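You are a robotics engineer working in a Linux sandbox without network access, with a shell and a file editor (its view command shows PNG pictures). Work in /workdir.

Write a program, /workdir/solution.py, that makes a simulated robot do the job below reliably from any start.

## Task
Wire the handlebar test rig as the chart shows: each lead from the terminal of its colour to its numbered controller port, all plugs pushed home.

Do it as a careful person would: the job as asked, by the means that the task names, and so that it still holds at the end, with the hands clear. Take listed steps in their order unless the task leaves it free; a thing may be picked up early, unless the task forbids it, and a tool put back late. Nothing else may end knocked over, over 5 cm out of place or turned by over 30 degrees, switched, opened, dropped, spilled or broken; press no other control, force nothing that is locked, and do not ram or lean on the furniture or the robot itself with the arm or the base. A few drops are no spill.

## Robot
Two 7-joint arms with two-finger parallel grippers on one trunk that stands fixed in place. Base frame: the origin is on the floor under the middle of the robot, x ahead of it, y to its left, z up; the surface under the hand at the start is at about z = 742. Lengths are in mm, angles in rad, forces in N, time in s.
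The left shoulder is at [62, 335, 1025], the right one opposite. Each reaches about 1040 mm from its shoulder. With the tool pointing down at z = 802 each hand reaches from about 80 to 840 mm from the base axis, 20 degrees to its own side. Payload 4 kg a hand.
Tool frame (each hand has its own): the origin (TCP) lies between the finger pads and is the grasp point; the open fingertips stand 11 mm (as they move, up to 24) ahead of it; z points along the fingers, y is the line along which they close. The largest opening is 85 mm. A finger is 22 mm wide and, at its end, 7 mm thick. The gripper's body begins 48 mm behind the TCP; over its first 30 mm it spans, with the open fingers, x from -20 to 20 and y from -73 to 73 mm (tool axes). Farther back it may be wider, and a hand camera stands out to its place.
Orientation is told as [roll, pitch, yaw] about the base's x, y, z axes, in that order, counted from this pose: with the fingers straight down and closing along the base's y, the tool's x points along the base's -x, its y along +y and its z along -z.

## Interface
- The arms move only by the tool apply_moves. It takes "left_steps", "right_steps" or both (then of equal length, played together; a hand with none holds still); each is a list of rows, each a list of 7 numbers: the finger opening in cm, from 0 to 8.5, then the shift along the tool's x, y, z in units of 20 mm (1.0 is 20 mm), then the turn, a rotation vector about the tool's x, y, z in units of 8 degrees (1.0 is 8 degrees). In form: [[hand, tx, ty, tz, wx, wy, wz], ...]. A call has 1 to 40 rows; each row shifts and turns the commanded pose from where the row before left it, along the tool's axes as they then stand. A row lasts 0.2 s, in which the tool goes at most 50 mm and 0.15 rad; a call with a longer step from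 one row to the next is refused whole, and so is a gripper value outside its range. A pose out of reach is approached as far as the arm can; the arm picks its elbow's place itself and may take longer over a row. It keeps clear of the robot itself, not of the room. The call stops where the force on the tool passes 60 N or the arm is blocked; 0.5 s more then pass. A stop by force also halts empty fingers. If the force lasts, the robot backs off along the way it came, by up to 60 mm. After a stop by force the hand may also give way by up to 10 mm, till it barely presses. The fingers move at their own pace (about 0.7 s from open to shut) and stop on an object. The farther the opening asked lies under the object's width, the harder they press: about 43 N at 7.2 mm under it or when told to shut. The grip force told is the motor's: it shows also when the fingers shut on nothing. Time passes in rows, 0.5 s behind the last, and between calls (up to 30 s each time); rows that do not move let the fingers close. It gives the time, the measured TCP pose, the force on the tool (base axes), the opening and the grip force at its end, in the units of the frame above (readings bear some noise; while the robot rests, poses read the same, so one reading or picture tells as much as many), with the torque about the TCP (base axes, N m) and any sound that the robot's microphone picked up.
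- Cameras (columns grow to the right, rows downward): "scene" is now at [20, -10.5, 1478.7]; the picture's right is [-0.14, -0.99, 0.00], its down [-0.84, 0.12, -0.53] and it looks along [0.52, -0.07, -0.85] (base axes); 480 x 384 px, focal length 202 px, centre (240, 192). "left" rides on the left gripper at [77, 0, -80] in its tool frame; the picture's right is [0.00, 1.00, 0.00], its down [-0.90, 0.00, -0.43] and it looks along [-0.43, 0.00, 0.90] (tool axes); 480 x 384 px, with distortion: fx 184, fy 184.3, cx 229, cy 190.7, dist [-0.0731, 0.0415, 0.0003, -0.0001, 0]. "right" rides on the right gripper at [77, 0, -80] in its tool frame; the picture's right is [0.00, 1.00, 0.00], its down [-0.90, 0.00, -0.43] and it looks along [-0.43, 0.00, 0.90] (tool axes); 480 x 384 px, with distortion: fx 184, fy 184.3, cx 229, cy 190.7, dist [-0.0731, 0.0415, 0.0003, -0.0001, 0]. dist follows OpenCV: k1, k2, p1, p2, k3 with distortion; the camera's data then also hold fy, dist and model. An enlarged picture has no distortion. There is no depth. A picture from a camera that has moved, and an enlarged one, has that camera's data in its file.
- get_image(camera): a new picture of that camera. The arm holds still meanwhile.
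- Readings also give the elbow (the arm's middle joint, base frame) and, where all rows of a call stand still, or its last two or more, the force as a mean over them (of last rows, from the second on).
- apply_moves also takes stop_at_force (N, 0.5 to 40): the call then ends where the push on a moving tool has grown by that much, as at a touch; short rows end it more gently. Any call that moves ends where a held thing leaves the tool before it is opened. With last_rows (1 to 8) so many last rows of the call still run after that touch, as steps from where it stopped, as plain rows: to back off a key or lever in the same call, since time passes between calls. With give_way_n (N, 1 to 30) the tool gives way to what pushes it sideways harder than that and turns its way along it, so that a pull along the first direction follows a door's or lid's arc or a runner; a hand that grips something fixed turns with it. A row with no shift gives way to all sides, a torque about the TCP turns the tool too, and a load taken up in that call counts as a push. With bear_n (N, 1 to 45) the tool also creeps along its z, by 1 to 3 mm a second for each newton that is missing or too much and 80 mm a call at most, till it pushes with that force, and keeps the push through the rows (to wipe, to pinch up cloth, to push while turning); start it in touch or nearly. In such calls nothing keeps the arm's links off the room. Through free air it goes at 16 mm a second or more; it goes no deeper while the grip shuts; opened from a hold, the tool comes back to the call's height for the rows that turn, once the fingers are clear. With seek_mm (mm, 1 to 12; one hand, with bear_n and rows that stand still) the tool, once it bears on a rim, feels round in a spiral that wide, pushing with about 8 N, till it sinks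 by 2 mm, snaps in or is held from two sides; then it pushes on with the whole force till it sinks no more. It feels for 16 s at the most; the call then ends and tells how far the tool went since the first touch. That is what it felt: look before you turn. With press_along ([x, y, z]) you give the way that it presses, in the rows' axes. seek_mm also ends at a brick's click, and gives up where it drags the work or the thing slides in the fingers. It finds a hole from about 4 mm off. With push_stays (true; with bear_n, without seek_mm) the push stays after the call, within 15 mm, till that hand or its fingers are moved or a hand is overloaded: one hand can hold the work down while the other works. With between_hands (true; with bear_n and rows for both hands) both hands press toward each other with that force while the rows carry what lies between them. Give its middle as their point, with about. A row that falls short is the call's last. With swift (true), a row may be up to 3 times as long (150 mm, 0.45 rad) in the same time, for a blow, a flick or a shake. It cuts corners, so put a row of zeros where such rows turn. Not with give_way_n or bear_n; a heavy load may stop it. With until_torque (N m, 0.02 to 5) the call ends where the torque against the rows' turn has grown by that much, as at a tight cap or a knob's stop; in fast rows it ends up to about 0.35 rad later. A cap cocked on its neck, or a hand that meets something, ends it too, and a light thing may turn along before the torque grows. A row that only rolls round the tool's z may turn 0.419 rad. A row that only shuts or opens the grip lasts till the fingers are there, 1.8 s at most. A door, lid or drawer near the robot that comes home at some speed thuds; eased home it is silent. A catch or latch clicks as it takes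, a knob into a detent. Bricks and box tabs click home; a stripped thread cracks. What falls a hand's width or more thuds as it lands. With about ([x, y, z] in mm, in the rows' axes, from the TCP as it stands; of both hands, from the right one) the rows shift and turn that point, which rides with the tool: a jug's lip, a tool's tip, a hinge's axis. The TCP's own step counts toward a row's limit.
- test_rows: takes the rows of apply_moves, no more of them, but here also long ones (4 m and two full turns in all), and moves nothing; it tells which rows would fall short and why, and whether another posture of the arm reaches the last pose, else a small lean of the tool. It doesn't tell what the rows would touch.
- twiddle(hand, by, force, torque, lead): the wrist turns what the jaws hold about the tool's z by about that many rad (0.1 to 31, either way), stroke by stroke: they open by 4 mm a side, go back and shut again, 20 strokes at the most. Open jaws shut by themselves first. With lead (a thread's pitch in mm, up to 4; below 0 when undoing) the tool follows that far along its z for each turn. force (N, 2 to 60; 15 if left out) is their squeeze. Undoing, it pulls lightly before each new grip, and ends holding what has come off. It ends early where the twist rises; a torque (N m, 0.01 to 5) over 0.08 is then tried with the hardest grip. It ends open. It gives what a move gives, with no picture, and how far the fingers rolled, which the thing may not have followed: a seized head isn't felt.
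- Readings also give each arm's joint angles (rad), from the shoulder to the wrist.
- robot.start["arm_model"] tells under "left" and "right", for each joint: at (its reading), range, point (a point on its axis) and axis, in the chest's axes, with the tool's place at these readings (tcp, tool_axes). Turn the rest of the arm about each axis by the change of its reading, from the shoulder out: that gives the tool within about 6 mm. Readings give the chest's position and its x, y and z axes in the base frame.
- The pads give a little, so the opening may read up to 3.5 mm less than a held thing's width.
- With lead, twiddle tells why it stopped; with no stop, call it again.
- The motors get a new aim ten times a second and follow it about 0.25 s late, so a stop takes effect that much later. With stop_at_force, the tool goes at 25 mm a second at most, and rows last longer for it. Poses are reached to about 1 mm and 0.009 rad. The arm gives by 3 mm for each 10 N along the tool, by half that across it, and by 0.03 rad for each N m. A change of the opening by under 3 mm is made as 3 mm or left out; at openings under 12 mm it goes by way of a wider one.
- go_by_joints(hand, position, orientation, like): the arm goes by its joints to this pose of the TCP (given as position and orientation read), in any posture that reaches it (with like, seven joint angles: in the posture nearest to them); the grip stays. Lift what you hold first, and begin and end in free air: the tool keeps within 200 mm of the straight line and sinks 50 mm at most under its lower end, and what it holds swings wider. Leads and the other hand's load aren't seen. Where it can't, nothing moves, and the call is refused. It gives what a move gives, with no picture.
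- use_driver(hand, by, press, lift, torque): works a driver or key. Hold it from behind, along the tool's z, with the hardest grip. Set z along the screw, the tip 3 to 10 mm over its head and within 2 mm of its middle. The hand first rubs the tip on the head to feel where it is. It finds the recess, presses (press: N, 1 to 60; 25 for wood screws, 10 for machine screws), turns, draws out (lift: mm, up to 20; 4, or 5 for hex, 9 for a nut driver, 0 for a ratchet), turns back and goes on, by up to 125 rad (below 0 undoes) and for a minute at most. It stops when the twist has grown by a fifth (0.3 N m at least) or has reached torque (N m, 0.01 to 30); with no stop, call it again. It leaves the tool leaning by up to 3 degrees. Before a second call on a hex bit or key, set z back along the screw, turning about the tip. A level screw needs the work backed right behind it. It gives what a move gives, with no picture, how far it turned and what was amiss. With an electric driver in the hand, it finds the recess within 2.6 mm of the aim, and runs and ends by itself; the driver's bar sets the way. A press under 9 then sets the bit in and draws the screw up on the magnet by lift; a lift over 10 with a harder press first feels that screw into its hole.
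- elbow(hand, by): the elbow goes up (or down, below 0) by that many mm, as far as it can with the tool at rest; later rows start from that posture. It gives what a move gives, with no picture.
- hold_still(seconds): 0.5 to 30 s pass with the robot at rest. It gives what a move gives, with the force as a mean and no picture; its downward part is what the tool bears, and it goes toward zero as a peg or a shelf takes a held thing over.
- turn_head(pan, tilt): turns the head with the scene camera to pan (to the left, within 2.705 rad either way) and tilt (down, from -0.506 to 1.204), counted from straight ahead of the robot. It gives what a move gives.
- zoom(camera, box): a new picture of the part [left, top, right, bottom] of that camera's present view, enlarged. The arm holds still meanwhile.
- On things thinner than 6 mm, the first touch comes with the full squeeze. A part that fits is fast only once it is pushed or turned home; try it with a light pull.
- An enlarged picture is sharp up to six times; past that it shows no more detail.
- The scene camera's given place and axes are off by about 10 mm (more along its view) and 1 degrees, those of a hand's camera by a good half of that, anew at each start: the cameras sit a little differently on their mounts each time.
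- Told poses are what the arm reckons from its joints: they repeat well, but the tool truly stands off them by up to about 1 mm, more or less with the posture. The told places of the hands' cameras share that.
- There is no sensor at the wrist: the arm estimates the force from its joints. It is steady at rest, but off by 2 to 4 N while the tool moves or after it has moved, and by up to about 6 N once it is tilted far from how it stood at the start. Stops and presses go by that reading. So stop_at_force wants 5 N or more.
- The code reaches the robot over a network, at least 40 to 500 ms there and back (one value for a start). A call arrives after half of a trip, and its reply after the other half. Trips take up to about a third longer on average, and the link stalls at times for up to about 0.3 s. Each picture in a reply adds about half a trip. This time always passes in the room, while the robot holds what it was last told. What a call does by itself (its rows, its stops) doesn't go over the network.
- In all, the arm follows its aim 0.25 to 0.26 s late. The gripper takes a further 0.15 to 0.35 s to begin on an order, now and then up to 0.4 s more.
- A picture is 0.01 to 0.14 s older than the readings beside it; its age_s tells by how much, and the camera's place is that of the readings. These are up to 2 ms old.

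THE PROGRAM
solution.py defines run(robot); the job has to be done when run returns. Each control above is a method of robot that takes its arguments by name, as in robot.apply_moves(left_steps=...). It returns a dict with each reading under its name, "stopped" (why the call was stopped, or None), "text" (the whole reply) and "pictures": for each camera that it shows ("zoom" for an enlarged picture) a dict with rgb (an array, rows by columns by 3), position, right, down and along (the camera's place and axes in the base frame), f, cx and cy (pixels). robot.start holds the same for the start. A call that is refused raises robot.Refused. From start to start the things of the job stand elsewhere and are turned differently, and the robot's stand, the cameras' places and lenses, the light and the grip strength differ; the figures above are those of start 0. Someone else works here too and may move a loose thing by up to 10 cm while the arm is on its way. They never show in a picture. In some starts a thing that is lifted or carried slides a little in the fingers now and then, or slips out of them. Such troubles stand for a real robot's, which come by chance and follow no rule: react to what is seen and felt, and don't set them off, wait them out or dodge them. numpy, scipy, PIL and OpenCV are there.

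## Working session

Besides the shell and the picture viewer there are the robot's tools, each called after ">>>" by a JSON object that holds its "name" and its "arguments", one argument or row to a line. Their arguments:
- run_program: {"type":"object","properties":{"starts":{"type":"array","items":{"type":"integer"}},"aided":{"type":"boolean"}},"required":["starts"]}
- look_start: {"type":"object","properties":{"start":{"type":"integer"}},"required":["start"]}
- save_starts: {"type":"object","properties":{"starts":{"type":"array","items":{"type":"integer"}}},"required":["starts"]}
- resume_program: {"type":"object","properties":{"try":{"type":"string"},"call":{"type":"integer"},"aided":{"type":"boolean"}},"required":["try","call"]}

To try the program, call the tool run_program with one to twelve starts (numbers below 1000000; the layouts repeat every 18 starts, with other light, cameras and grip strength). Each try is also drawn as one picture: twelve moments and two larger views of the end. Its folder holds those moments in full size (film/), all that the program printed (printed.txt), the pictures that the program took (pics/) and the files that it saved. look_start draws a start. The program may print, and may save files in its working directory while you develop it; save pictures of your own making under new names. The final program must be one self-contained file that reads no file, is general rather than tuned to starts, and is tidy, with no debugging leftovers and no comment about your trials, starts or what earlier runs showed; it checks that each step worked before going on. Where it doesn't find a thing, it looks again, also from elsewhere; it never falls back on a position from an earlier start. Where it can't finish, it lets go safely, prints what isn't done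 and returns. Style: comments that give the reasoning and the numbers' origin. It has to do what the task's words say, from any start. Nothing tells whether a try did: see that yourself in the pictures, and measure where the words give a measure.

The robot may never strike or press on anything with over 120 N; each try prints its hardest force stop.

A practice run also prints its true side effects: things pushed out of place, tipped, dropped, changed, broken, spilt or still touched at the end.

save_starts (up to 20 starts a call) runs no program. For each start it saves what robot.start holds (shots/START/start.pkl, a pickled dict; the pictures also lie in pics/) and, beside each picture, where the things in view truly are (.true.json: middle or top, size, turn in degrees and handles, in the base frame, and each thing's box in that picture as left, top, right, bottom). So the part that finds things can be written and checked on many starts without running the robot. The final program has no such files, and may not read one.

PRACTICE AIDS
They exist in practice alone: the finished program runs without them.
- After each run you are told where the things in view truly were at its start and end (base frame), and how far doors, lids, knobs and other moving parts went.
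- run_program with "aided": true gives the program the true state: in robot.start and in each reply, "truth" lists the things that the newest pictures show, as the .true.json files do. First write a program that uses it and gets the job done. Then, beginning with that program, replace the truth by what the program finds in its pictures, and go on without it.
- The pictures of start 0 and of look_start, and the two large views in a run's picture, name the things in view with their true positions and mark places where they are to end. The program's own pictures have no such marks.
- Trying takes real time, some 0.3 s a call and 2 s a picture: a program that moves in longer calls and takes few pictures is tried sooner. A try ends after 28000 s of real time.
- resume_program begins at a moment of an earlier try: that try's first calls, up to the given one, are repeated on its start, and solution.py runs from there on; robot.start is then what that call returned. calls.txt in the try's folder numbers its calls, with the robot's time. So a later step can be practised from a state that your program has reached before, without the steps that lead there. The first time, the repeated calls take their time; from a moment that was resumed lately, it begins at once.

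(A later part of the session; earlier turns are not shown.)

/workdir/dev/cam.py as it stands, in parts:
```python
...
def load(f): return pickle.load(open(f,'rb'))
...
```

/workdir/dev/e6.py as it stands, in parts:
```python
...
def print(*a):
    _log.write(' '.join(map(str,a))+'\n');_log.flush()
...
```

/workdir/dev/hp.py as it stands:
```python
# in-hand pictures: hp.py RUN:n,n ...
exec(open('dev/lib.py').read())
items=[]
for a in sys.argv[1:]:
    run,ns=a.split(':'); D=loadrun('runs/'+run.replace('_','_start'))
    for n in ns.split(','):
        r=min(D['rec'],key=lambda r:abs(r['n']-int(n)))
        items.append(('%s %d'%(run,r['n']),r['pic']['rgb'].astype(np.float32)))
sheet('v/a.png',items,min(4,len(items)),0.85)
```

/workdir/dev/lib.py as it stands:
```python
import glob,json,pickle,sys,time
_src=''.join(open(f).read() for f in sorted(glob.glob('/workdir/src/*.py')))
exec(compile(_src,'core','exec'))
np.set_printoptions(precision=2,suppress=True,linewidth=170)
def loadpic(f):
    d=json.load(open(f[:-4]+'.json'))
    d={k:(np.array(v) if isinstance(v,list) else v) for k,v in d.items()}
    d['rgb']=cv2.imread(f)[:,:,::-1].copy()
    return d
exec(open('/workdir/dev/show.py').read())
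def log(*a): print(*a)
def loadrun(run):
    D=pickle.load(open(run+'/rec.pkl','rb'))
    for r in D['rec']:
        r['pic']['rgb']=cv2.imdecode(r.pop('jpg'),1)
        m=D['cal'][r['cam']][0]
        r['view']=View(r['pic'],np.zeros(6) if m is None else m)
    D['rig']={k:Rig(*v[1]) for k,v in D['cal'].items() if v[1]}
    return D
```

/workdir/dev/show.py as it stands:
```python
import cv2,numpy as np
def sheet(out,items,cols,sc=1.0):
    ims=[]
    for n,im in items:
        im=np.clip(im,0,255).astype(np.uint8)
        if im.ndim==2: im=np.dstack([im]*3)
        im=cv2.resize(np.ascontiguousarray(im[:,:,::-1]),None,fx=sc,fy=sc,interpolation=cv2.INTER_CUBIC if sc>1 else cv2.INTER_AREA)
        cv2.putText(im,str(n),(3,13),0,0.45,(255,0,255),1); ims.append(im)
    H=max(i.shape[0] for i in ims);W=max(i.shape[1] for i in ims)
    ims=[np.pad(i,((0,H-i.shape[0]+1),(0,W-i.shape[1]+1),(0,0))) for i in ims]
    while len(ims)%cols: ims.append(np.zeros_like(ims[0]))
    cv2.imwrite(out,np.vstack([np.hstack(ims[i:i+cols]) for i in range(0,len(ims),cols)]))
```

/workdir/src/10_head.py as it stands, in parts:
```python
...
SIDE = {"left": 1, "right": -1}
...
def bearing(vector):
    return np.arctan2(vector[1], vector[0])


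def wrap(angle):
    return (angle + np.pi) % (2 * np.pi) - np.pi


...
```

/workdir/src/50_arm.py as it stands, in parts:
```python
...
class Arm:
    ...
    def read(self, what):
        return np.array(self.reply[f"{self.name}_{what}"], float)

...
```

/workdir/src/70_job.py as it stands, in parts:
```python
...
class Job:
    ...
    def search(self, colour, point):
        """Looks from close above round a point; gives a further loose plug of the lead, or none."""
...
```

```bash
cd /workdir && python3 - <<'E'
exec(open('dev/lib.py').read())
D=loadrun('runs/045_start179')
print(' '.join('%d%s'%(r['n'],r['cam'][0]) for r in D['rec'] if 285<r['n']<480))
E
grep -E "^\[(29[0-9]|30[0-9]|36[2-9]|37[0-9]|380|39[2-9]|40[0-5])\]" runs/045_start179/log.txt | cut -c1-190
```

```text
290s 291s 293r 299r 302s 304s 306s 320s 321s 323r 335s 336s 338l 344l 349l 361s 362s 364r 370r 375r 379r 391s 392s 394l 400l 405l 416s 417s 419l 432s 433s 435l 463s 464s 466r 468r 472r 479r
[291]   seat 3 -0.50 2.00 0.68 1.00 1.00
[291]   seat white -0.50 -1.00 0.95 1.00 1.00
[291]   seat 4 0.00 0.00 0.50 1.00 1.00
[291]   seat green -3.00 1.00 0.52 1.00 1.00
[291]   seat blue -0.50 -1.00 0.48 1.00 1.00
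[291]   seat 2 -0.50 2.00 0.55 1.00 1.00
[291]   seat yellow -0.50 0.00 0.51 1.00 0.93
[291]   seat 5 -0.50 1.00 0.61 0.99 0.98
[291] loose {'red': [(-108, -298, -6, 0.89), (-101, -226, -5, 0.95)]}
[291] === connect red 1 right 0.00
[291]   spot [-250.  310.  -36.]
[291]   out [array([-125.  , -297.05,  458.  ])]
[293] take right [-109.19 -297.77] -5.02 1.00
[298]   grip 2.05 12.1
[299]   hold [0.13 0.   0.99] -0.81 miss 0.64 foreign 0.00 own 1.00
[307]   stopped stopped in row 3 (right hand): the force on the tool changed by as much as was asked; the commanded pose now lies on the row's line, as far along as the tool got [-249.12  35
[309] TROUBLE red the hand was stopped on its way
[362]   seat 3 -0.50 1.00 0.69 1.00 1.00
[362]   seat white -0.50 0.00 0.96 1.00 1.00
[362]   seat red 0.50 -1.00 0.43 1.00 1.00
[362]   seat 4 0.00 0.00 0.47 1.00 1.00
[362]   seat green -2.00 1.00 0.49 1.00 1.00
[362]   seat blue -1.00 0.00 0.47 1.00 1.00
[362]   seat 2 0.00 2.00 0.56 1.00 1.00
[362]   seat yellow 1.50 2.00 0.49 0.99 1.00
[362]   seat 5 0.50 1.00 0.56 1.00 0.97
[362] loose {'red': [(-168, -134, -102, 0.81)]}
[362] === connect red 1 right 0.00
[362]   out []
[364] take right [-169.74 -133.84] -91.82 1.00
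[369]   grip 2.05 12.7
[370]   hold [ 2.28  0.   -3.28] 13.52 miss 1.29 foreign 0.00 own 1.00
[375]   hold [ 4.05  0.   -5.24] 14.12 miss 1.37 foreign 0.00 own 1.00
[377]   push 5 -2.27 9.51 None [-3.6  3.9] [0. 0.] [0. 0. 0.]
[378]   push 10 -2.30 16.61 None [-3.9  6.3] [-1.08  1.17] [ 0.22 -0.6  -0.15]
[379]   hold [ 2.77  0.   -3.78] 13.50 miss 1.31 foreign 0.00 own 1.00
[379]   in -0.71 0.80 -2.50
[380] TROUBLE red the pin does not find the hole
[392]   seat 3 -0.50 1.00 0.70 1.00 1.00
[392]   seat white -0.50 0.00 0.98 1.00 1.00
[392]   seat red 0.50 0.00 0.42 1.00 1.00
[392]   seat 4 0.50 1.00 0.48 1.00 1.00
[392]   seat green -0.50 1.00 0.50 1.00 1.00
[392]   seat blue -1.00 0.00 0.52 1.00 1.00
[392]   seat 2 0.00 2.00 0.57 1.00 1.00
[392]   seat yellow 0.00 0.00 0.57 1.00 0.93
[392]   seat 5 0.50 1.00 0.62 1.00 0.97
[392] loose {'red': [(-102, -3, 1, 0.37)]}
[392] === connect red 1 left 0.00
[392]   out []
[394] take left [-108.9    -2.75] 1.19 1.00
[399]   grip 1.80 12.7
[400]   hold [ 3.85  0.   -5.44] 21.76 miss 0.42 foreign 0.00 own 1.00
[405]   hold [  3.12   0.   -17.71] -14.86 miss 1.33 foreign 0.00 own 0.55
[405] TROUBLE red the plug is not cleanly in the fingers
```

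```bash
cd /workdir && grep -E "^\[(307|336)\]" runs/045_start179/log.txt | grep -v seat | cut -c1-300; cat dev/cn.py | head -20; python3 dev/hp.py 045_179:304,306,320,321,335,336,361,362,364,375,391,394,400,405,416,419
```

```text
[307]   stopped stopped in row 3 (right hand): the force on the tool changed by as much as was asked; the commanded pose now lies on the row's line, as far along as the tool got [-249.12  356.93  417.15] [-0.8  1.7 -0.2]
[336] loose {'red': [(-106, -304, 34, 0.93), (-285, -233, 96, 0.89)]}
[336] === connect red red left 0.00
[336]   out []
# my call number -> calls.txt number: cn.py RUN n
import sys
run,n=sys.argv[1],int(sys.argv[2]); k=0
for l in open(run+'/calls.txt'):
    if 'test_rows' not in l: k+=1
    if k==n: print(l.strip()); break
```

View /workdir/v/a.png

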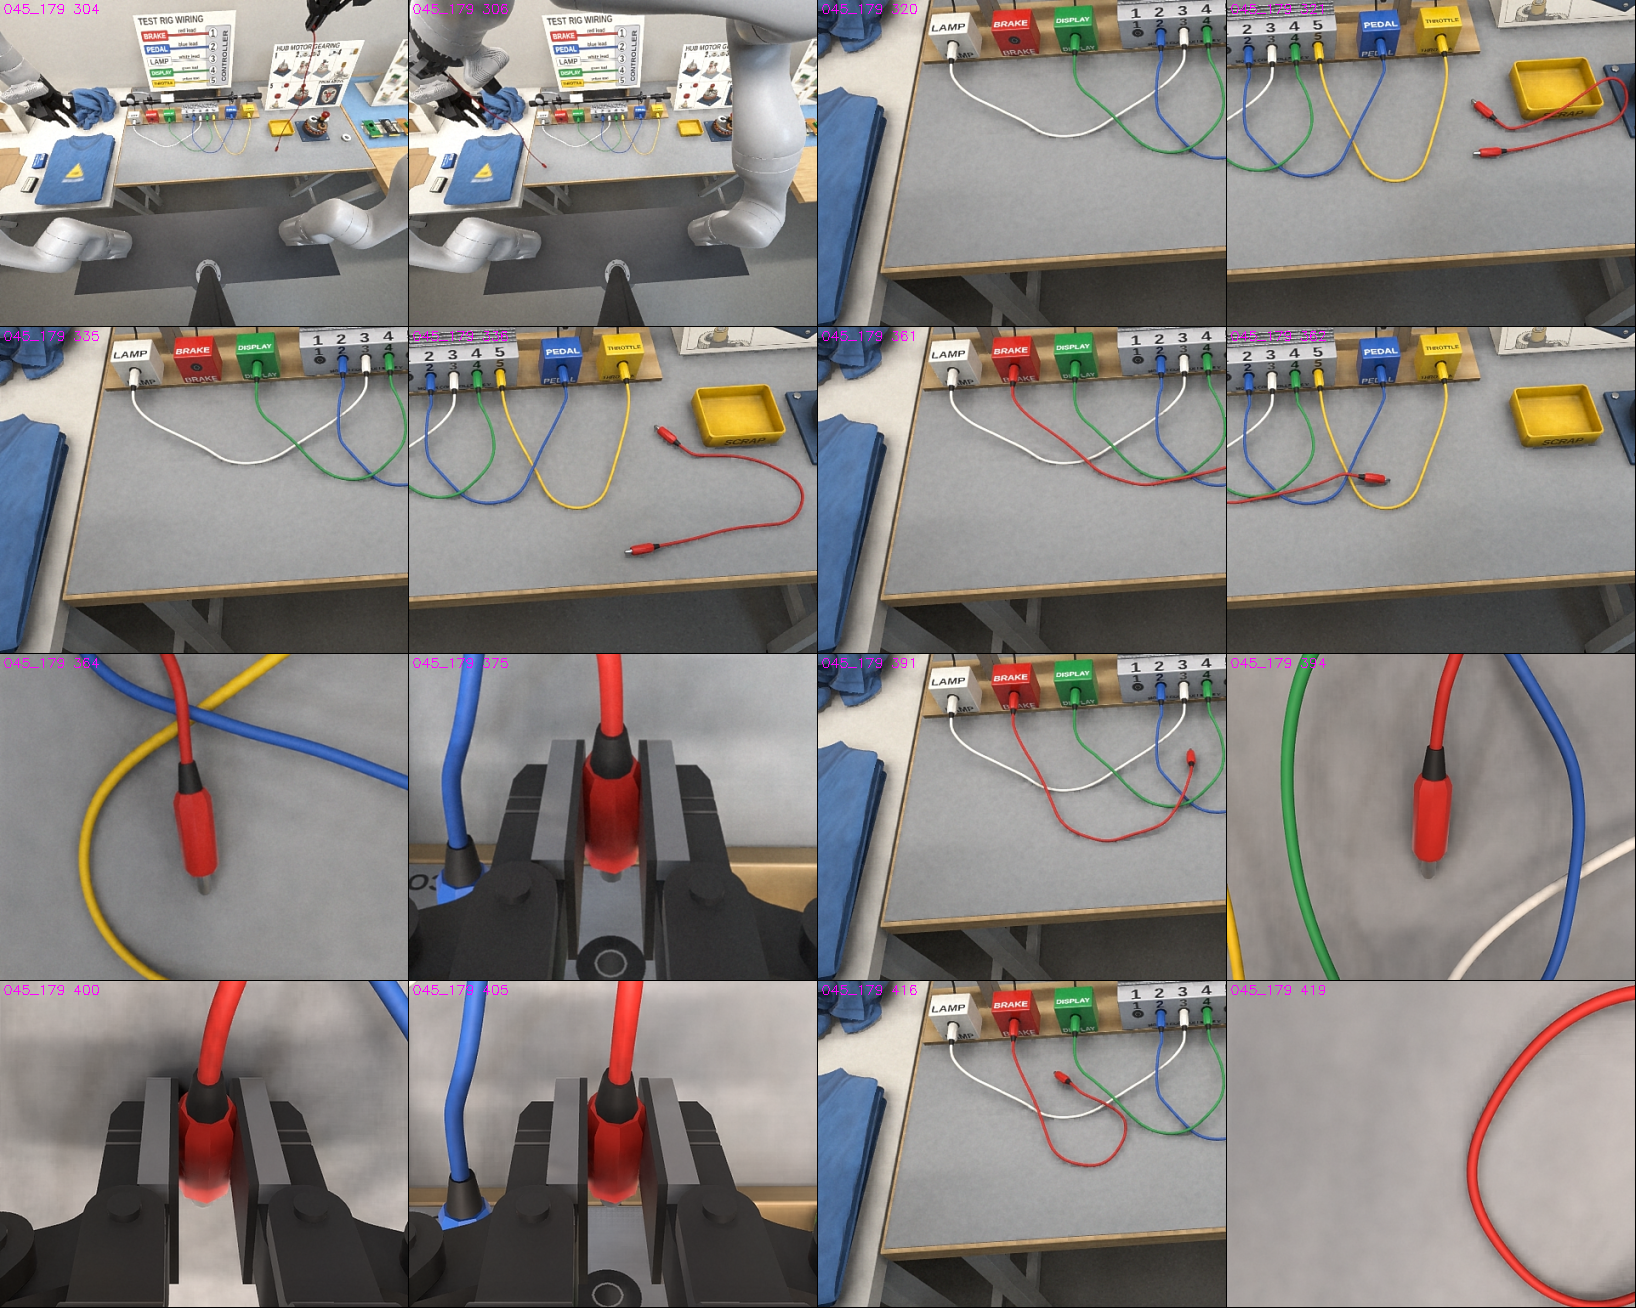

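```bash
cd /workdir && cat > dev/tilts.py <<'E'
import re,glob,sys
n=0
for R in sys.argv[1:]:
  for run in sorted(glob.glob('runs/%s_start*'%R)):
    T=open(run+'/log.txt').read()
    for blk in re.split(r'(?=\[\d+\] === )',T)[1:]:
        if '=== connect' not in blk.splitlines()[0]: continue
        blk=blk.split('loose {')[0]
        H=re.findall(r'hold \[ *(\S+) +\S+ +(\S+?) *\] (\S+) miss',blk)
        if not H: continue
        n+=1
        if max(abs(float(h[2])) for h in H[:2])>6 or 'TROUBLE' in blk:
            t=re.search(r'TROUBLE \w+ (.*)',blk)
            g=re.findall(r'grip (\S+)',blk)
            print(R,run[-3:],blk.split()[0],*blk.split()[3:5],'g',g[-1][:3],' '.join('(%.0f %.0f %.0f°)'%tuple(map(float,h)) for h in H[:3]),'seek' if 'seek' in blk else '',t[1][:28] if t else 'ok')
print(n)
E
python3 dev/tilts.py 038 044 045; python3 - <<'E'
exec(open('dev/lib.py').read())
D=loadrun('runs/045_start179')
r=[r for r in D['rec'] if r['n']==306][0]
cv2.imwrite('v/a.png',cv2.resize(r['pic']['rgb'][:220,:240,::-1],None,fx=3.5,fy=3.5,interpolation=cv2.INTER_CUBIC))
E
```

```text
038 152 [176] blue 2 g 1.1 (9 -11 9°) (-2 0 -1°)  ok
038 152 [257] red 1 g 0.8 (1 -1 1°) (0 -1 -8°)  ok
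038 155 [63] yellow 5 g 1.6 (-2 0 -24°) (1 0 -1°)  ok
038 155 [88] green 4 g 1.9 (-2 -1 -22°) (-2 -1 -22°)  the plug sits badly in the f
038 155 [167] white white g 2.6 (-4 2 -23°) (1 1 -2°)  ok
038 155 [264] white 3 g 6.0 (-2 2 -1°) (6 -18 -46°)  the plug sits badly in the f
038 155 [354] blue 2 g 6.2 (-5 -5 -11°) (-4 -11 -40°)  the plug sits badly in the f
038 155 [398] blue 2 g 2.5 (9 -10 10°) (-2 1 -0°)  ok
038 155 [498] white 3 g 1.8 (4 -16 -45°) (0 1 3°)  ok
038 163 [141] green 4 g 5.1 (1 0 -1°)  the hand was stopped on its 
038 165 [67] yellow 5 g 2.6 (10 -11 10°) (0 -0 1°)  ok
038 165 [128] white 3 g 6.4 (3 -3 8°) (3 -3 8°)  ok
038 165 [161] blue blue g 2.9 (10 -11 8°) (1 -1 -2°)  ok
038 165 [194] blue 2 g 2.6 (9 -10 9°) (-1 -1 -3°)  ok
038 t43 [171] white 3 g 1.2 (9 -9 7°) (-1 0 -1°)  ok
044 155 [88] green 4 g 1.6 (-1 1 -2°) (1 -5 -15°)  the plug sits badly in the f
044 155 [264] white 3 g 5.3 (6 -6 16°) (4 -11 -3°)  the plug is not cleanly in t
044 155 [361] blue 2 g 5.3 (-0 -2 8°) (-2 -1 6°)  ok
044 155 [466] white 3 g 1.7 (3 -3 11°) (5 -18 -27°)  the plug sits badly in the f
044 155 [497] white 3 g 1.4 (0 -0 -1°) (2 -5 -14°) (5 -2 6°)  the pin does not find the ho
044 167 [204] green green g 1.8 (-4 22 21°) (1 -0 -0°)  ok
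044 171 [347] red red g 1.2 (1 -1 2°)  the plug is not cleanly in t
044 171 [379] red red g 1.2 (1 -2 11°) (2 -4 12°)  ok
044 173 [279] blue blue g 4.9 (-0 1 -0°)  the hand was stopped on its 
044 176 [175] white 3 g -0. (-3 -1 -2°)  the hand was stopped on its 
044 t41 [202] green green g 0.6 (-2 10 7°)  the hand was stopped on its 
045 176 [279] red 1 g -0. (0 2 -0°) (1 2 -7°)  ok
045 178 [286] red 1 g 0.1 (0 2 -0°)  the hand was stopped on its 
045 179 [199] blue 2 g 5.4 (2 -7 -6°) (0 -4 -9°)  ok
045 179 [291] red 1 g 2.0 (0 1 -1°)  the hand was stopped on its 
045 179 [362] red 1 g 2.0 (2 -3 14°) (4 -5 14°) (3 -4 14°)  the pin does not find the ho
045 179 [392] red 1 g 1.8 (4 -5 22°) (3 -18 -15°)  the plug is not cleanly in t
045 179 [688] red 1 g 1.8 (-1 -1 -2°) (2 -8 -14°)  the plug sits badly in the f
045 179 [776] red red g 1.6 (-1 -3 -10°) (3 -2 4°)  ok
045 180 [258] green green g 2.1 (2 -0 -0°)  the plug is not cleanly in t
045 180 [283] green green g 2.0 (-0 2 0°) (5 -13 -29°)  the plug sits badly in the f
045 180 [390] red red g 2.2 (-0 -1 -1°) (1 -5 -13°) (1 -1 -1°)  the pin does not find the ho
045 181 [185] green green g 4.8 (2 -3 9°) (2 -3 8°)  ok
045 181 [256] blue blue g 1.1 (0 -0 5°) (2 -2 6°)  ok
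045 t41 [206] green green g 1.5 (15 -7 30°) (0 -0 -2°)  ok
382
```

View /workdir/v/a.png

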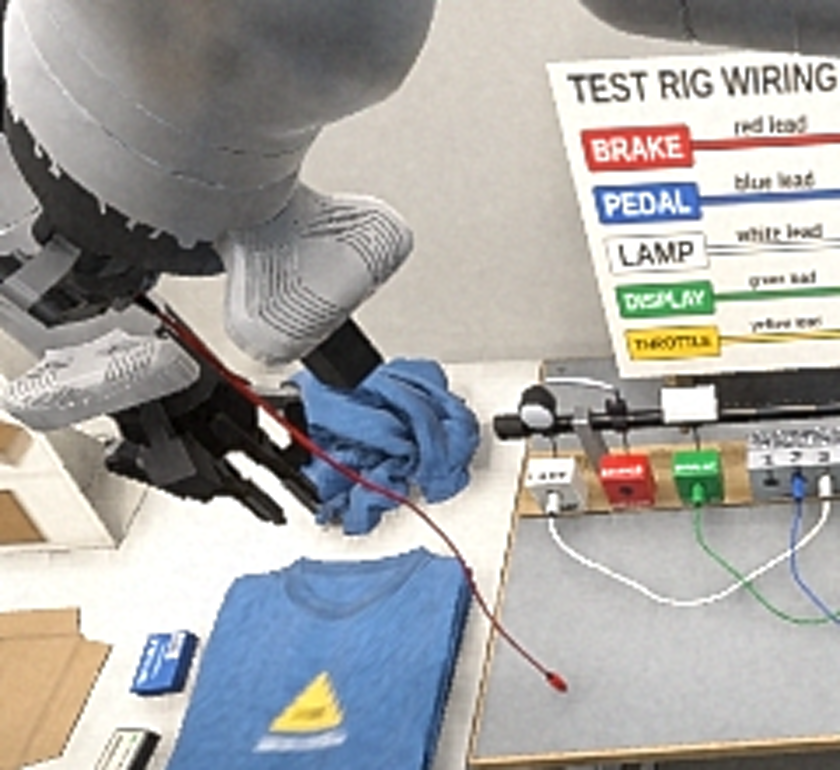

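```bash
cd /workdir && grep -E "^\[(17[8-9]|18[0-9])\]" runs/045_start177/log.txt | grep -v "seat " | cut -c1-330; python3 - <<'E'
import pickle,glob
f=sorted(glob.glob('/workdir/shots/*/start.pkl'))[0]
s=pickle.load(open(f,'rb'))
for k in ('left','right'):
    m=s['arm_model'][k]
    J=m['joints'] if isinstance(m,dict) and 'joints' in m else m
    print(k,[j['range'] for j in J] if isinstance(J,list) else list(m.keys()))
E
ls dev; cat src/../dev/dbg*.py 2>/dev/null | head -60; cat mk.sh
```

```text
[178] loose {'red': [(-112, -251, 18, 0.78), (-136, -181, 17, 0.48)], 'green': [(-124, 183, 23, 0.84), (-182, 246, 30, 0.92)], 'blue': [(-231, 39, 98, 0.91)]}
[178] === connect blue 2 right 0.00
[178]   out []
[180] take right [-228.53   41.54] 100.42 1.00
[180]   brush [ 1.09 -5.9 ] 0.03
[181] SHORT ached as far as the arm can: row 2 (row 2: joint 6, 7 at its end (1 is at the shoulder); short by 12.0 mm and 0.017 rad)
[183] SHORT proached as far as the arm can: row 1 (row 1: joint 6, 7 at its end (1 is at the shoulder); short by 4.0 mm and 0.0 rad)
[184] SHORT ached as far as the arm can: row 3 (row 3: joint 6, 7 at its end (1 is at the shoulder); short by 18.0 mm and 0.017 rad)
[185] SHORT proached as far as the arm can: row 1 (row 1: joint 7 at its end (1 is at the shoulder); short by 14.0 mm and 0.017 rad)
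[185]   stopped None [-229.81   38.05    9.73] [-0.1  0.3 -0.8]
[186] TROUBLE blue the hand was stopped on its way
[189] SHORT roached as far as the arm can: row 3 (row 3: joint 6, 7 at its end (1 is at the shoulder); short by 30.0 mm and 0.0 rad)
left ['at', 'range', 'point', 'axis', 'slides', 'tcp', 'tool_axes']
right ['at', 'range', 'point', 'axis', 'slides', 'tcp', 'tool_axes']
ba1.py
base.py
cam.py
cn.py
debug.py
e1.py
e2.py
e3.py
e4.py
e5.py
e6.py
ed.py
h2.py
h3.py
h4.py
h5.py
hist.py
holds.pkl
holds.py
hp.py
kin.py
land.py
layouts.pkl
lg.py
lg2.py
lib.py
mkres.py
mont.py
old
ontop.py
ov.py
ov2.py
phi.py
raw.py
res.py
show.py
snaps.py
t1.py
t10.py
t11.py
t12.py
t13.py
t14.py
t15.py
t16.py
t17.py
t18.py
t2.py
t3.py
t4.py
t5.py
t6.py
t7.py
t8.py
t9.py
tilts.py
x1.py
x_blind.py
x_post.py
x_push.py
x_resume.py
#!/bin/bash
# mk.sh        : debug build;  mk.sh final : the program alone;  mk.sh FILE : debug build plus FILE
cd /workdir
if [ "$1" = final ]; then cat src/*.py | grep -v '#D$' > solution.py
else cat src/*.py dev/debug.py $1 > solution.py; fi
python3 -m py_compile solution.py; date
```

```bash
cd /workdir && cat dev/debug.py; python3 - <<'E'
import pickle,glob,numpy as np
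np.set_printoptions(precision=2,suppress=True,linewidth=170)
s=pickle.load(open(sorted(glob.glob('/workdir/shots/*/start.pkl'))[0],'rb'))
print(np.array(s['arm_model']['right']['range']).tolist())
print(np.array(s['arm_model']['left']['range']).tolist())
E
grep -c "" runs/045_start177/calls.txt; ls runs/045_start177; cat dev/x_post.py | head -40; cat dev/kin.py | head -30
```

```text
import pickle as _pickle, traceback as _tb
np.set_printoptions(precision=2, suppress=True, linewidth=200, legacy='1.25')
_log = open('log.txt', 'w')
_REC = []
def log(*a):
    _log.write('[%d] ' % _Spy.n + ' '.join(('%.2f' % x if isinstance(x, (float, np.floating)) else str(x)) for x in a) + '\n'); _log.flush()
class _Spy:
    n = 0
    def __init__(s, r):
        s._r = r; s.start = r.start; s.Refused = r.Refused; s.state = {}
    def __getattr__(s, name):
        def f(**k):
            r = getattr(s._r, name)(**k)
            if name != 'test_rows': _Spy.n += 1
            s.state.update({a: b for a, b in r.items() if a.split('_')[0] in ('left', 'right', 'clock')})
            if r.get('heard') and 'snap' not in str(r.get('heard')): log('HEARD', r['heard'])
            if r.get('stopped') and 'as much as was asked' not in r['stopped']: log('STOP', r['stopped'])
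            if name != 'test_rows' and 'out of reach' in r['text']: log('SHORT', [l for l in r['text'].split('\n') if 'out of reach' in l][0][-120:])
            if r.get('pictures'):
                import inspect
                who = [x.function for x in inspect.stack()[1:7]]
                for c, p in r['pictures'].items():
                    _REC.append(dict(n=_Spy.n, cam=k.get('camera'), who=who, state=dict(s.state), truth=r.get('truth'),
                                     pic={a: b for a, b in p.items() if a != 'rgb'}, jpg=cv2.imencode('.png', p['rgb'])[1]))
            return r
        return f
_run = run
_JOBS = []
_init = Job.__init__
def _init2(self, robot):
    _JOBS.append(self); _init(self, robot)
Job.__init__ = _init2
def run(robot):
    try:
        _run(_Spy(robot))
    except Exception:
        log(_tb.format_exc()); print('CRASH')
    j = _JOBS[0]
    cal = {a.name: (a.mount, a.rig and (a.rig.origin, a.rig.yaw)) for a in j.hands}
    sv = getattr(j, 'survey', None)
    cal['scene'] = (sv and sv.scene_mount, sv and (sv.rig.origin, sv.rig.yaw))
    cal['chart'] = (sv and sv.chart, None)
    _pickle.dump(dict(rec=_REC, cal=cal), open('rec.pkl', 'wb'))
[[-3.05433, 3.05433], [-2.19911, 2.19911], [-3.05433, 3.05433], [0.03491, 2.53073], [-3.05433, 3.05433], [-2.04204, 2.04204], [-3.05433, 3.05433]]
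[[-3.05433, 3.05433], [-2.19911, 2.19911], [-3.05433, 3.05433], [0.03491, 2.53073], [-3.05433, 3.05433], [-2.04204, 2.04204], [-3.05433, 3.05433]]
401
calls.txt
film
film.png
log.txt
pics
printed.txt
rec.pkl
solution.py

def run(robot):
    import numpy as np
    t=[x for x in robot.start['truth'] if 'plug' in x['name']] if False else None
    hands={n:Hand(robot,n) for n in SIDE}
    for h in hands.values(): h.park()
    out=open('post.txt','w')
    for face,p3 in ((637,-160),(637,-10),(687,40),(687,-160)):
        rig=Rig(np.array([face-0.0,p3,784.0+130]),0.0)      # all 130 mm higher would alter the postures, so only the low poses are raised
        rig=Rig(np.array([face-0.0,p3,784.0]),0.0)
        for h in hands.values(): h.rig=rig
        for name,(i,l,y),sock,spot,on in (('right',(-100,-270,0),'red',(-275,-80),1),('left',(-130,-180,0),'red',(-270,-50),1),('right',(-90,150,20),'blue',(-235,145),-1),
                ('left',(-85,280,-20),4,(-235,280),-1),('right',(-120,190,20),4,(-220,215),-1),('right',(-63,-25,-10),'white',(-235,50),1),('left',(-90,50,20),'white',(-235,50),1)):
            h=hands[name]; plug=Plug('red',rig.point(i,l,-36),np.radians(y)); sp=rig.point(*spot,-36)
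            lean=next((a for a in LEANS if h.can_grip(plug,then=h.reach_for(sock,a))),None)
            if lean is None or not 350<apart(sp,h.shoulder)<715: print(face,p3,name,sock,'n/a',lean,round(apart(sp,h.shoulder)),file=out,flush=True); continue
            way=h.way_out(plug,sp,on*leftward(0.0)); ok=h.can_grip(plug,then=way+h.reach_for(sock,lean))
            h.move(h.over(plug,HOVER),h.over(plug,CARRY),jaws=0.0)
            js=[]
            for pose in way+[h.before(sock,h.lying,lean,-130,40)]:
                a=h.move(pose,step=20.0); j=h.read('joint angles'); js.append(('' if a else 'SHORT')+'%.1f,%.1f,%.1f,%.1f'%(j[0],j[1],j[4],j[5]))
            print(face,p3,name,sock,ok,' | '.join(js),file=out,flush=True)
            h.park()
exec(open('/workdir/dev/lib.py').read())
S=pickle.load(open('/workdir/shots/0/start.pkl','rb')); AM=S['arm_model']; CH=np.array([0,0,1024.8])
def fk(name,q):
    m=AM[name]; J=[dict(point=p,axis=a,at=t) for p,a,t in zip(m['point'],m['axis'],m['at'])]
    R=np.eye(3); t=np.zeros(3); P=[];A=[]
    for j,a in zip(J,q):
        p=R@np.array(j['point'])+t; ax=R@np.array(j['axis']); P.append(p+CH);A.append(ax)
        Q=Rotation.from_rotvec(ax*(a-j['at'])).as_matrix(); R=Q@R; t=Q@(t-p)+p
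    return np.array(P),np.array(A),R@np.array(m['tcp'])+t+CH,R
def torques(name,q,F=(1,0,0)):
    P,A,tcp,R=fk(name,q); tip=tcp+[20,0,-19]
    return np.einsum('ij,ij->i',A,np.cross(tip-P,np.array(F,float)))/1000
```

```bash
cd /workdir && python3 - <<'E'
exec(open('dev/lib.py').read())
for run,lo,hi in (('045_start177',170,215),('045_start178',335,356)):
  D=loadrun('runs/'+run)
  for r in D['rec']:
    if lo<r['n']<hi and r['cam']!='scene':
        s=r['state']; c=r['cam']; print(run[-3:],r['n'],c,np.round(s[c+'_position']),np.round(np.degrees(s[c+'_orientation'][2])),np.array(s[c+'_joint angles']),np.round(s[c+'_elbow']))
# all looks down: bearing-relative yaw against joints
rows=[]
for run in glob.glob('runs/04[45]_start*'):
  D=pickle.load(open(run+'/rec.pkl','rb'))
  for r in D['rec']:
    if r['cam']!='scene' and 'look_down' in r['who']:
        s=r['state']; c=r['cam']; p=np.array(s[c+'_position'])-[62,SIDE[c]*335,0]
        rows.append((SIDE[c],np.degrees(wrap(s[c+'_orientation'][2]-bearing(p))),np.hypot(*p[:2]),*s[c+'_joint angles']))
rows=np.array(rows)
for side in (1,-1):
  for lo in range(-180,180,30):
    m=(rows[:,0]==side)&(rows[:,1]>=lo)&(rows[:,1]<lo+30)
    if m.any(): print(side,lo,m.sum(),'j7',rows[m,9].min().round(2),rows[m,9].max().round(2),'j6',rows[m,8].max().round(2),'j1',rows[m,3].min().round(2),rows[m,3].max().round(2))
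E
```

```text
177 180 right [400.  26. 882.] 99.0 [ 0.19  1.42 -1.87  1.56  1.41  1.87  3.06] [ 470. -264. 1094.]
177 195 right [393. -10. 881.] 97.0 [ 0.07  1.27 -1.7   1.67  1.25  1.67  3.06] [ 460. -315. 1154.]
177 211 right [358.  28. 881.] 95.0 [ 0.18  1.02 -1.38  1.66  1.03  1.36  3.06] [ 411. -276. 1250.]
178 341 right [ 549. -205.  882.] 58.0 [-0.39  1.15 -1.48  1.52  1.14  1.51  3.06] [ 407. -486. 1204.]
1 -180 7 j7 -0.68 -0.04 j6 1.29 j1 0.49 1.07
1 -150 1 j7 -0.73 -0.73 j6 0.98 j1 0.7 0.7
1 -90 2 j7 3.05 3.06 j6 1.95 j1 0.01 0.12
1 -60 4 j7 1.41 3.06 j6 1.45 j1 -0.13 1.33
1 -30 10 j7 2.55 3.06 j6 1.71 j1 -0.44 0.32
1 0 44 j7 2.22 2.84 j6 1.62 j1 -0.32 0.46
1 30 48 j7 1.75 2.62 j6 1.78 j1 -0.11 0.63
1 60 16 j7 1.1 1.82 j6 1.14 j1 -0.52 0.29
1 90 39 j7 0.67 1.5 j6 0.95 j1 -0.51 0.66
1 120 89 j7 0.32 0.98 j6 1.32 j1 -0.39 0.75
1 150 4 j7 0.09 0.28 j6 1.24 j1 0.18 1.22
-1 -180 8 j7 -0.04 0.28 j6 1.24 j1 0.16 0.97
-1 -150 8 j7 0.42 1.16 j6 1.05 j1 0.15 0.92
-1 -120 14 j7 0.75 1.35 j6 1.32 j1 -0.31 0.71
-1 -90 22 j7 1.26 1.9 j6 1.65 j1 -0.48 0.78
-1 -60 30 j7 1.73 2.47 j6 1.78 j1 -0.09 0.79
-1 -30 70 j7 0.14 2.96 j6 1.79 j1 -0.51 0.8
-1 0 27 j7 2.56 3.04 j6 1.42 j1 -0.52 0.36
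-1 30 10 j7 1.12 3.06 j6 1.87 j1 -0.52 1.14
-1 90 1 j7 -1.29 -1.29 j6 1.58 j1 1.38 1.38
-1 150 1 j7 0.02 0.02 j6 1.22 j1 0.88 0.88
```

```bash
cd /workdir && grep -E "^\[(26[4-9]|27[01]|29[0-6]|39[6-9]|40[0-8])\]" runs/045_start180/log.txt | grep -v "seat " | cut -c1-150; grep -E "^\[(68[0-2]|69[4-9]|70[0-9]|71[0-2])\]" runs/045_start179/log.txt | grep -v "seat " | cut -c1-150; cat dev/h2.py | head -50; cat dev/holds.py
```

```text
[265]   grip 2.16 12.1
[266]   hold [ 1.78  0.   -0.4 ] -0.32 miss 0.46 foreign 0.00 own 1.00
[271]   hold: no fit 6.15 272.67
[271] TROUBLE green the plug is not cleanly in the fingers
[290]   grip 2.06 12.1
[291]   hold [-0.26  0.    2.07] 0.06 miss 0.76 foreign 0.00 own 1.00
[296]   hold [  4.81   0.   -12.95] -29.37 miss 4.09 foreign 0.00 own 0.97
[296] TROUBLE green the plug sits badly in the fingers
[397]   grip 2.26 12.1
[398]   hold [-0.05  0.   -0.61] -1.22 miss 0.36 foreign 0.00 own 1.00
[403]   hold [ 0.97  0.   -5.38] -13.26 miss 4.56 foreign 0.00 own 0.91
[405]   push 5 0.68 9.10 None [0.  2.3] [0. 0.] [0. 0. 0.]
[406]   push 10 0.73 15.89 None [2.1 4.4] [0.01 0.69] [-0.33 -0.32  0.02]
[407]   hold [ 0.58  0.   -1.39] -0.67 miss 1.01 foreign 0.00 own 0.98
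[407]   in -0.59 -0.35 -9.85
[408] TROUBLE red the pin does not find the hole
[681]   grip 1.90 12.7
[682]   hold: no fit 7.12 290.14
[682] TROUBLE red the plug is not cleanly in the fingers
[695]   grip 1.80 12.7
[696]   hold [-0.73  0.   -0.76] -1.87 miss 1.20 foreign 0.00 own 1.00
[712]   hold [ 2.26  0.   -7.67] -14.45 miss 5.16 foreign 0.00 own 0.89
[712] TROUBLE red the plug sits badly in the fingers
exec(open('dev/lib.py').read())
log=lambda *a:None
H=pickle.load(open('dev/holds.pkl','rb'))
res=[]
for o in H:
    v=View.__new__(View); vars(v).update(o['view']); o['v']=v
    h=measure_hold(v,o['pose'],lying_hold(o['h']),o['col']); o['hold']=h
    T=o['T']; p,a=o['pose']
    if T is None: continue
    c=(np.array(T['centre'])-p)@a
    # true dip: tilt 90 = level
    o['true']=(c,T['tilt'])
    if h is None: res.append((o,None)); continue
    tip=p+a@h.point(PIN_TIP); f=a@h.forward
    res.append((o,(h.centre[0]-c[0],h.centre[2]-c[2],np.degrees(np.arcsin(f[2]))),))
for who in ('take','seat','depth_in'):
    R=[(o,e) for o,e in res if o['who']==who]
    E=np.array([(e[0],e[1],abs(e[2])-abs(o['true'][1]-90)) for o,e in R if e])
    print(who,len(R),'none',sum(e is None for o,e in R),'med',np.median(E,0),'p95',np.percentile(np.abs(E),95,axis=0),'gross',(np.abs(E[:,2])>6).sum())
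    if who!='depth_in' and len(sys.argv)>1:
      for o,e in R:
        if e is None or abs(abs(e[2])-abs(o['true'][1]-90))>6: print('  ',o['run'],o['n'],o['col'],e and np.round(e,1),o['true'][1])
# collects all in-hand pictures with truth into dev/holds.pkl
exec(open('dev/lib.py').read())
import re
out=[]
for run in sorted(sum((glob.glob('runs/%s_start*'%r) for r in sys.argv[1:]),[])):
    D=loadrun(run); L=open(run+'/log.txt').read().split('\n')
    ev=[(int(m[1]),m[2]) for l in L if (m:=re.match(r'\[(\d+)\] (.*)',l))]
    for r in D['rec']:
        if 'see_hold' not in r['who'] or not r['truth']: continue
        cam=r['cam']; s=r['state']; p=np.array(s[cam+'_position']); a=Rotation.from_euler('xyz',s[cam+'_orientation']).as_matrix()@FINGERS_DOWN
        col=[t.split()[2] if t.split()[1] in('connect','relay') else None for n,t in ev if n<=r['n'] and t.startswith('===')][-1]
        g=[t for n,t in ev if n<=r['n'] and (t.startswith('  grip') or t.startswith('INSPECT'))][-1]
        if col is None or g.startswith('INSPECT'): continue
        T=[t for t in r['truth'] if t['name']==col+' lead plug' and np.linalg.norm(np.array(t['centre'])-(p+18*a[:,2]))<25]
        out.append(dict(run=run[5:],n=r['n'],who=r['who'][3],view=r['view'],pose=(p,a),col=col,h=float(g.split()[1]),T=T[0] if T else None,rig=D['rig'][cam]))
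for o in out: o['pic']=o['view'].picture; o['mount']=None
import copyreg
pickle.dump([dict(o,view=dict(vars(o['view'])),rig=(o['rig'].origin,o['rig'].yaw),pic=None) for o in out],open('dev/holds.pkl','wb'))
print(len(out))
```

```bash
cd /workdir && python3 dev/holds.py 033 038 044 045 && python3 dev/h2.py v | cut -c1-160; cat dev/h3.py
```

```text
1023
take 513 none 6 med [-0.49  0.84  0.54] p95 [2.2  2.43 2.05] gross 4
   033_start149 218 green None 90
   033_start41 217 green [-2.8 10.3 -8.1] 90
   044_start167 217 green [ -6.3  21.8 -20.3] 90
   044_start171 360 red None 87
   044_start173 241 blue None 92
   044_start173 260 blue None 93
   044_start41 215 green [-3.4  9.9 -7.2] 90
   045_start179 483 red None 90
   045_start179 682 red None 90
   045_start41 219 green [ 15.   -6.2 -29.5] 90
seat 496 none 2 med [-0.49  0.76  0.63] p95 [1.83 2.23 1.82] gross 7
   044_start155 101 green [ 1.  -4.7 15.2] 90
   044_start155 283 white [ 0.9 -6.5  2.9] 74
   044_start155 485 white [  3.3 -15.9  27.4] 78
   044_start155 510 white [ 0.7 -4.3 13.9] 89
   045_start179 405 red None 68
   045_start179 712 red [ 1.8 -5.7 14.7] 90
   045_start180 271 green None 90
   045_start180 296 green [  3.8 -11.4  29.7] 87
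   045_start180 403 red [ 2.2 -2.6 13.3] 90
depth_in 14 none 1 med [-0.67  0.75 -0.17] p95 [2.06 2.14 4.42] gross 1
# strips with the edges found: h3.py run:n ...
exec(open('dev/lib.py').read())
import inspect
src=open('src/40_leads.py').read(); src=src[src.index('def measure_hold'):]
src=src.replace("    if miss > 6 or","    DBG.update(locals())\n    if miss > 6 or")
DBG={}; exec(src); log=lambda *a:None
H={(o['run'].replace('start',''),o['n']):o for o in pickle.load(open('dev/holds.pkl','rb'))}
items=[]
for a in sys.argv[1:]:
    run,ns=a.split(':')
    for n in ns.split(','):
        o=H[run,int(n)]; v=View.__new__(View); vars(v).update(o['view'])
        measure_hold(v,o['pose'],lying_hold(o['h']),o['col']); d=DBG
        im=np.ascontiguousarray(255*(d['strip']/255)**0.6)
        for r in (d['start'],d['end'],d['front']): im[int(r),:25]=(255,0,255)
        r=d['row']; im[r,int(80-d['width']/2):int(80+d['width']/2)]=(255,255,0)
        items.append((n,im)); print(run,n,round(d['width'],1),np.round([d['start'],d['end'],d['front'],d['expected']]),np.round(np.degrees(d['hold'].dip)))
sheet('v/a.png',items,len(items),min(1.0,1700/162/len(items)))
```

```bash
cd /workdir && python3 dev/h3.py 044_155:101,510,485 045_179:405,682,712 045_180:271,296,403 045_41:219 && cp v/a.png v/b.png && python3 dev/hp.py 044_155:101,510 045_179:682,712 045_180:271,296,403 045_41:219 && python3 - <<'E'
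import cv2,numpy as np
a=cv2.imread('/workdir/v/a.png');b=cv2.imread('/workdir/v/b.png')
w=max(a.shape[1],b.shape[1]); p=lambda x:np.pad(x,((0,0),(0,w-x.shape[1]),(0,0)))
cv2.imwrite('/workdir/v/a.png',np.vstack([p(b),p(a)]))
E
```

```text
044_155 101 76.0 [ 83. 198. 478. 483.] -15.0
044_155 510 77.0 [ 75. 192. 468. 480.] -14.0
044_155 485 81.7 [106. 222. 557. 515.] -27.0
045_179 405 84.3 [130. 250. 558. 559.] -15.0
045_179 682 76.7 [ 68. 187. 477. 472.] -15.0
045_179 712 77.6 [ 79. 197. 485. 485.] -14.0
045_180 271 76.3 [ 78. 194. 467. 481.] -14.0
045_180 296 77.3 [ 79. 196. 519. 483.] -29.0
045_180 403 78.5 [ 94. 209. 478. 498.] -13.0
045_41 219 74.6 [ 94. 177. 324. 323.] 30.0
```

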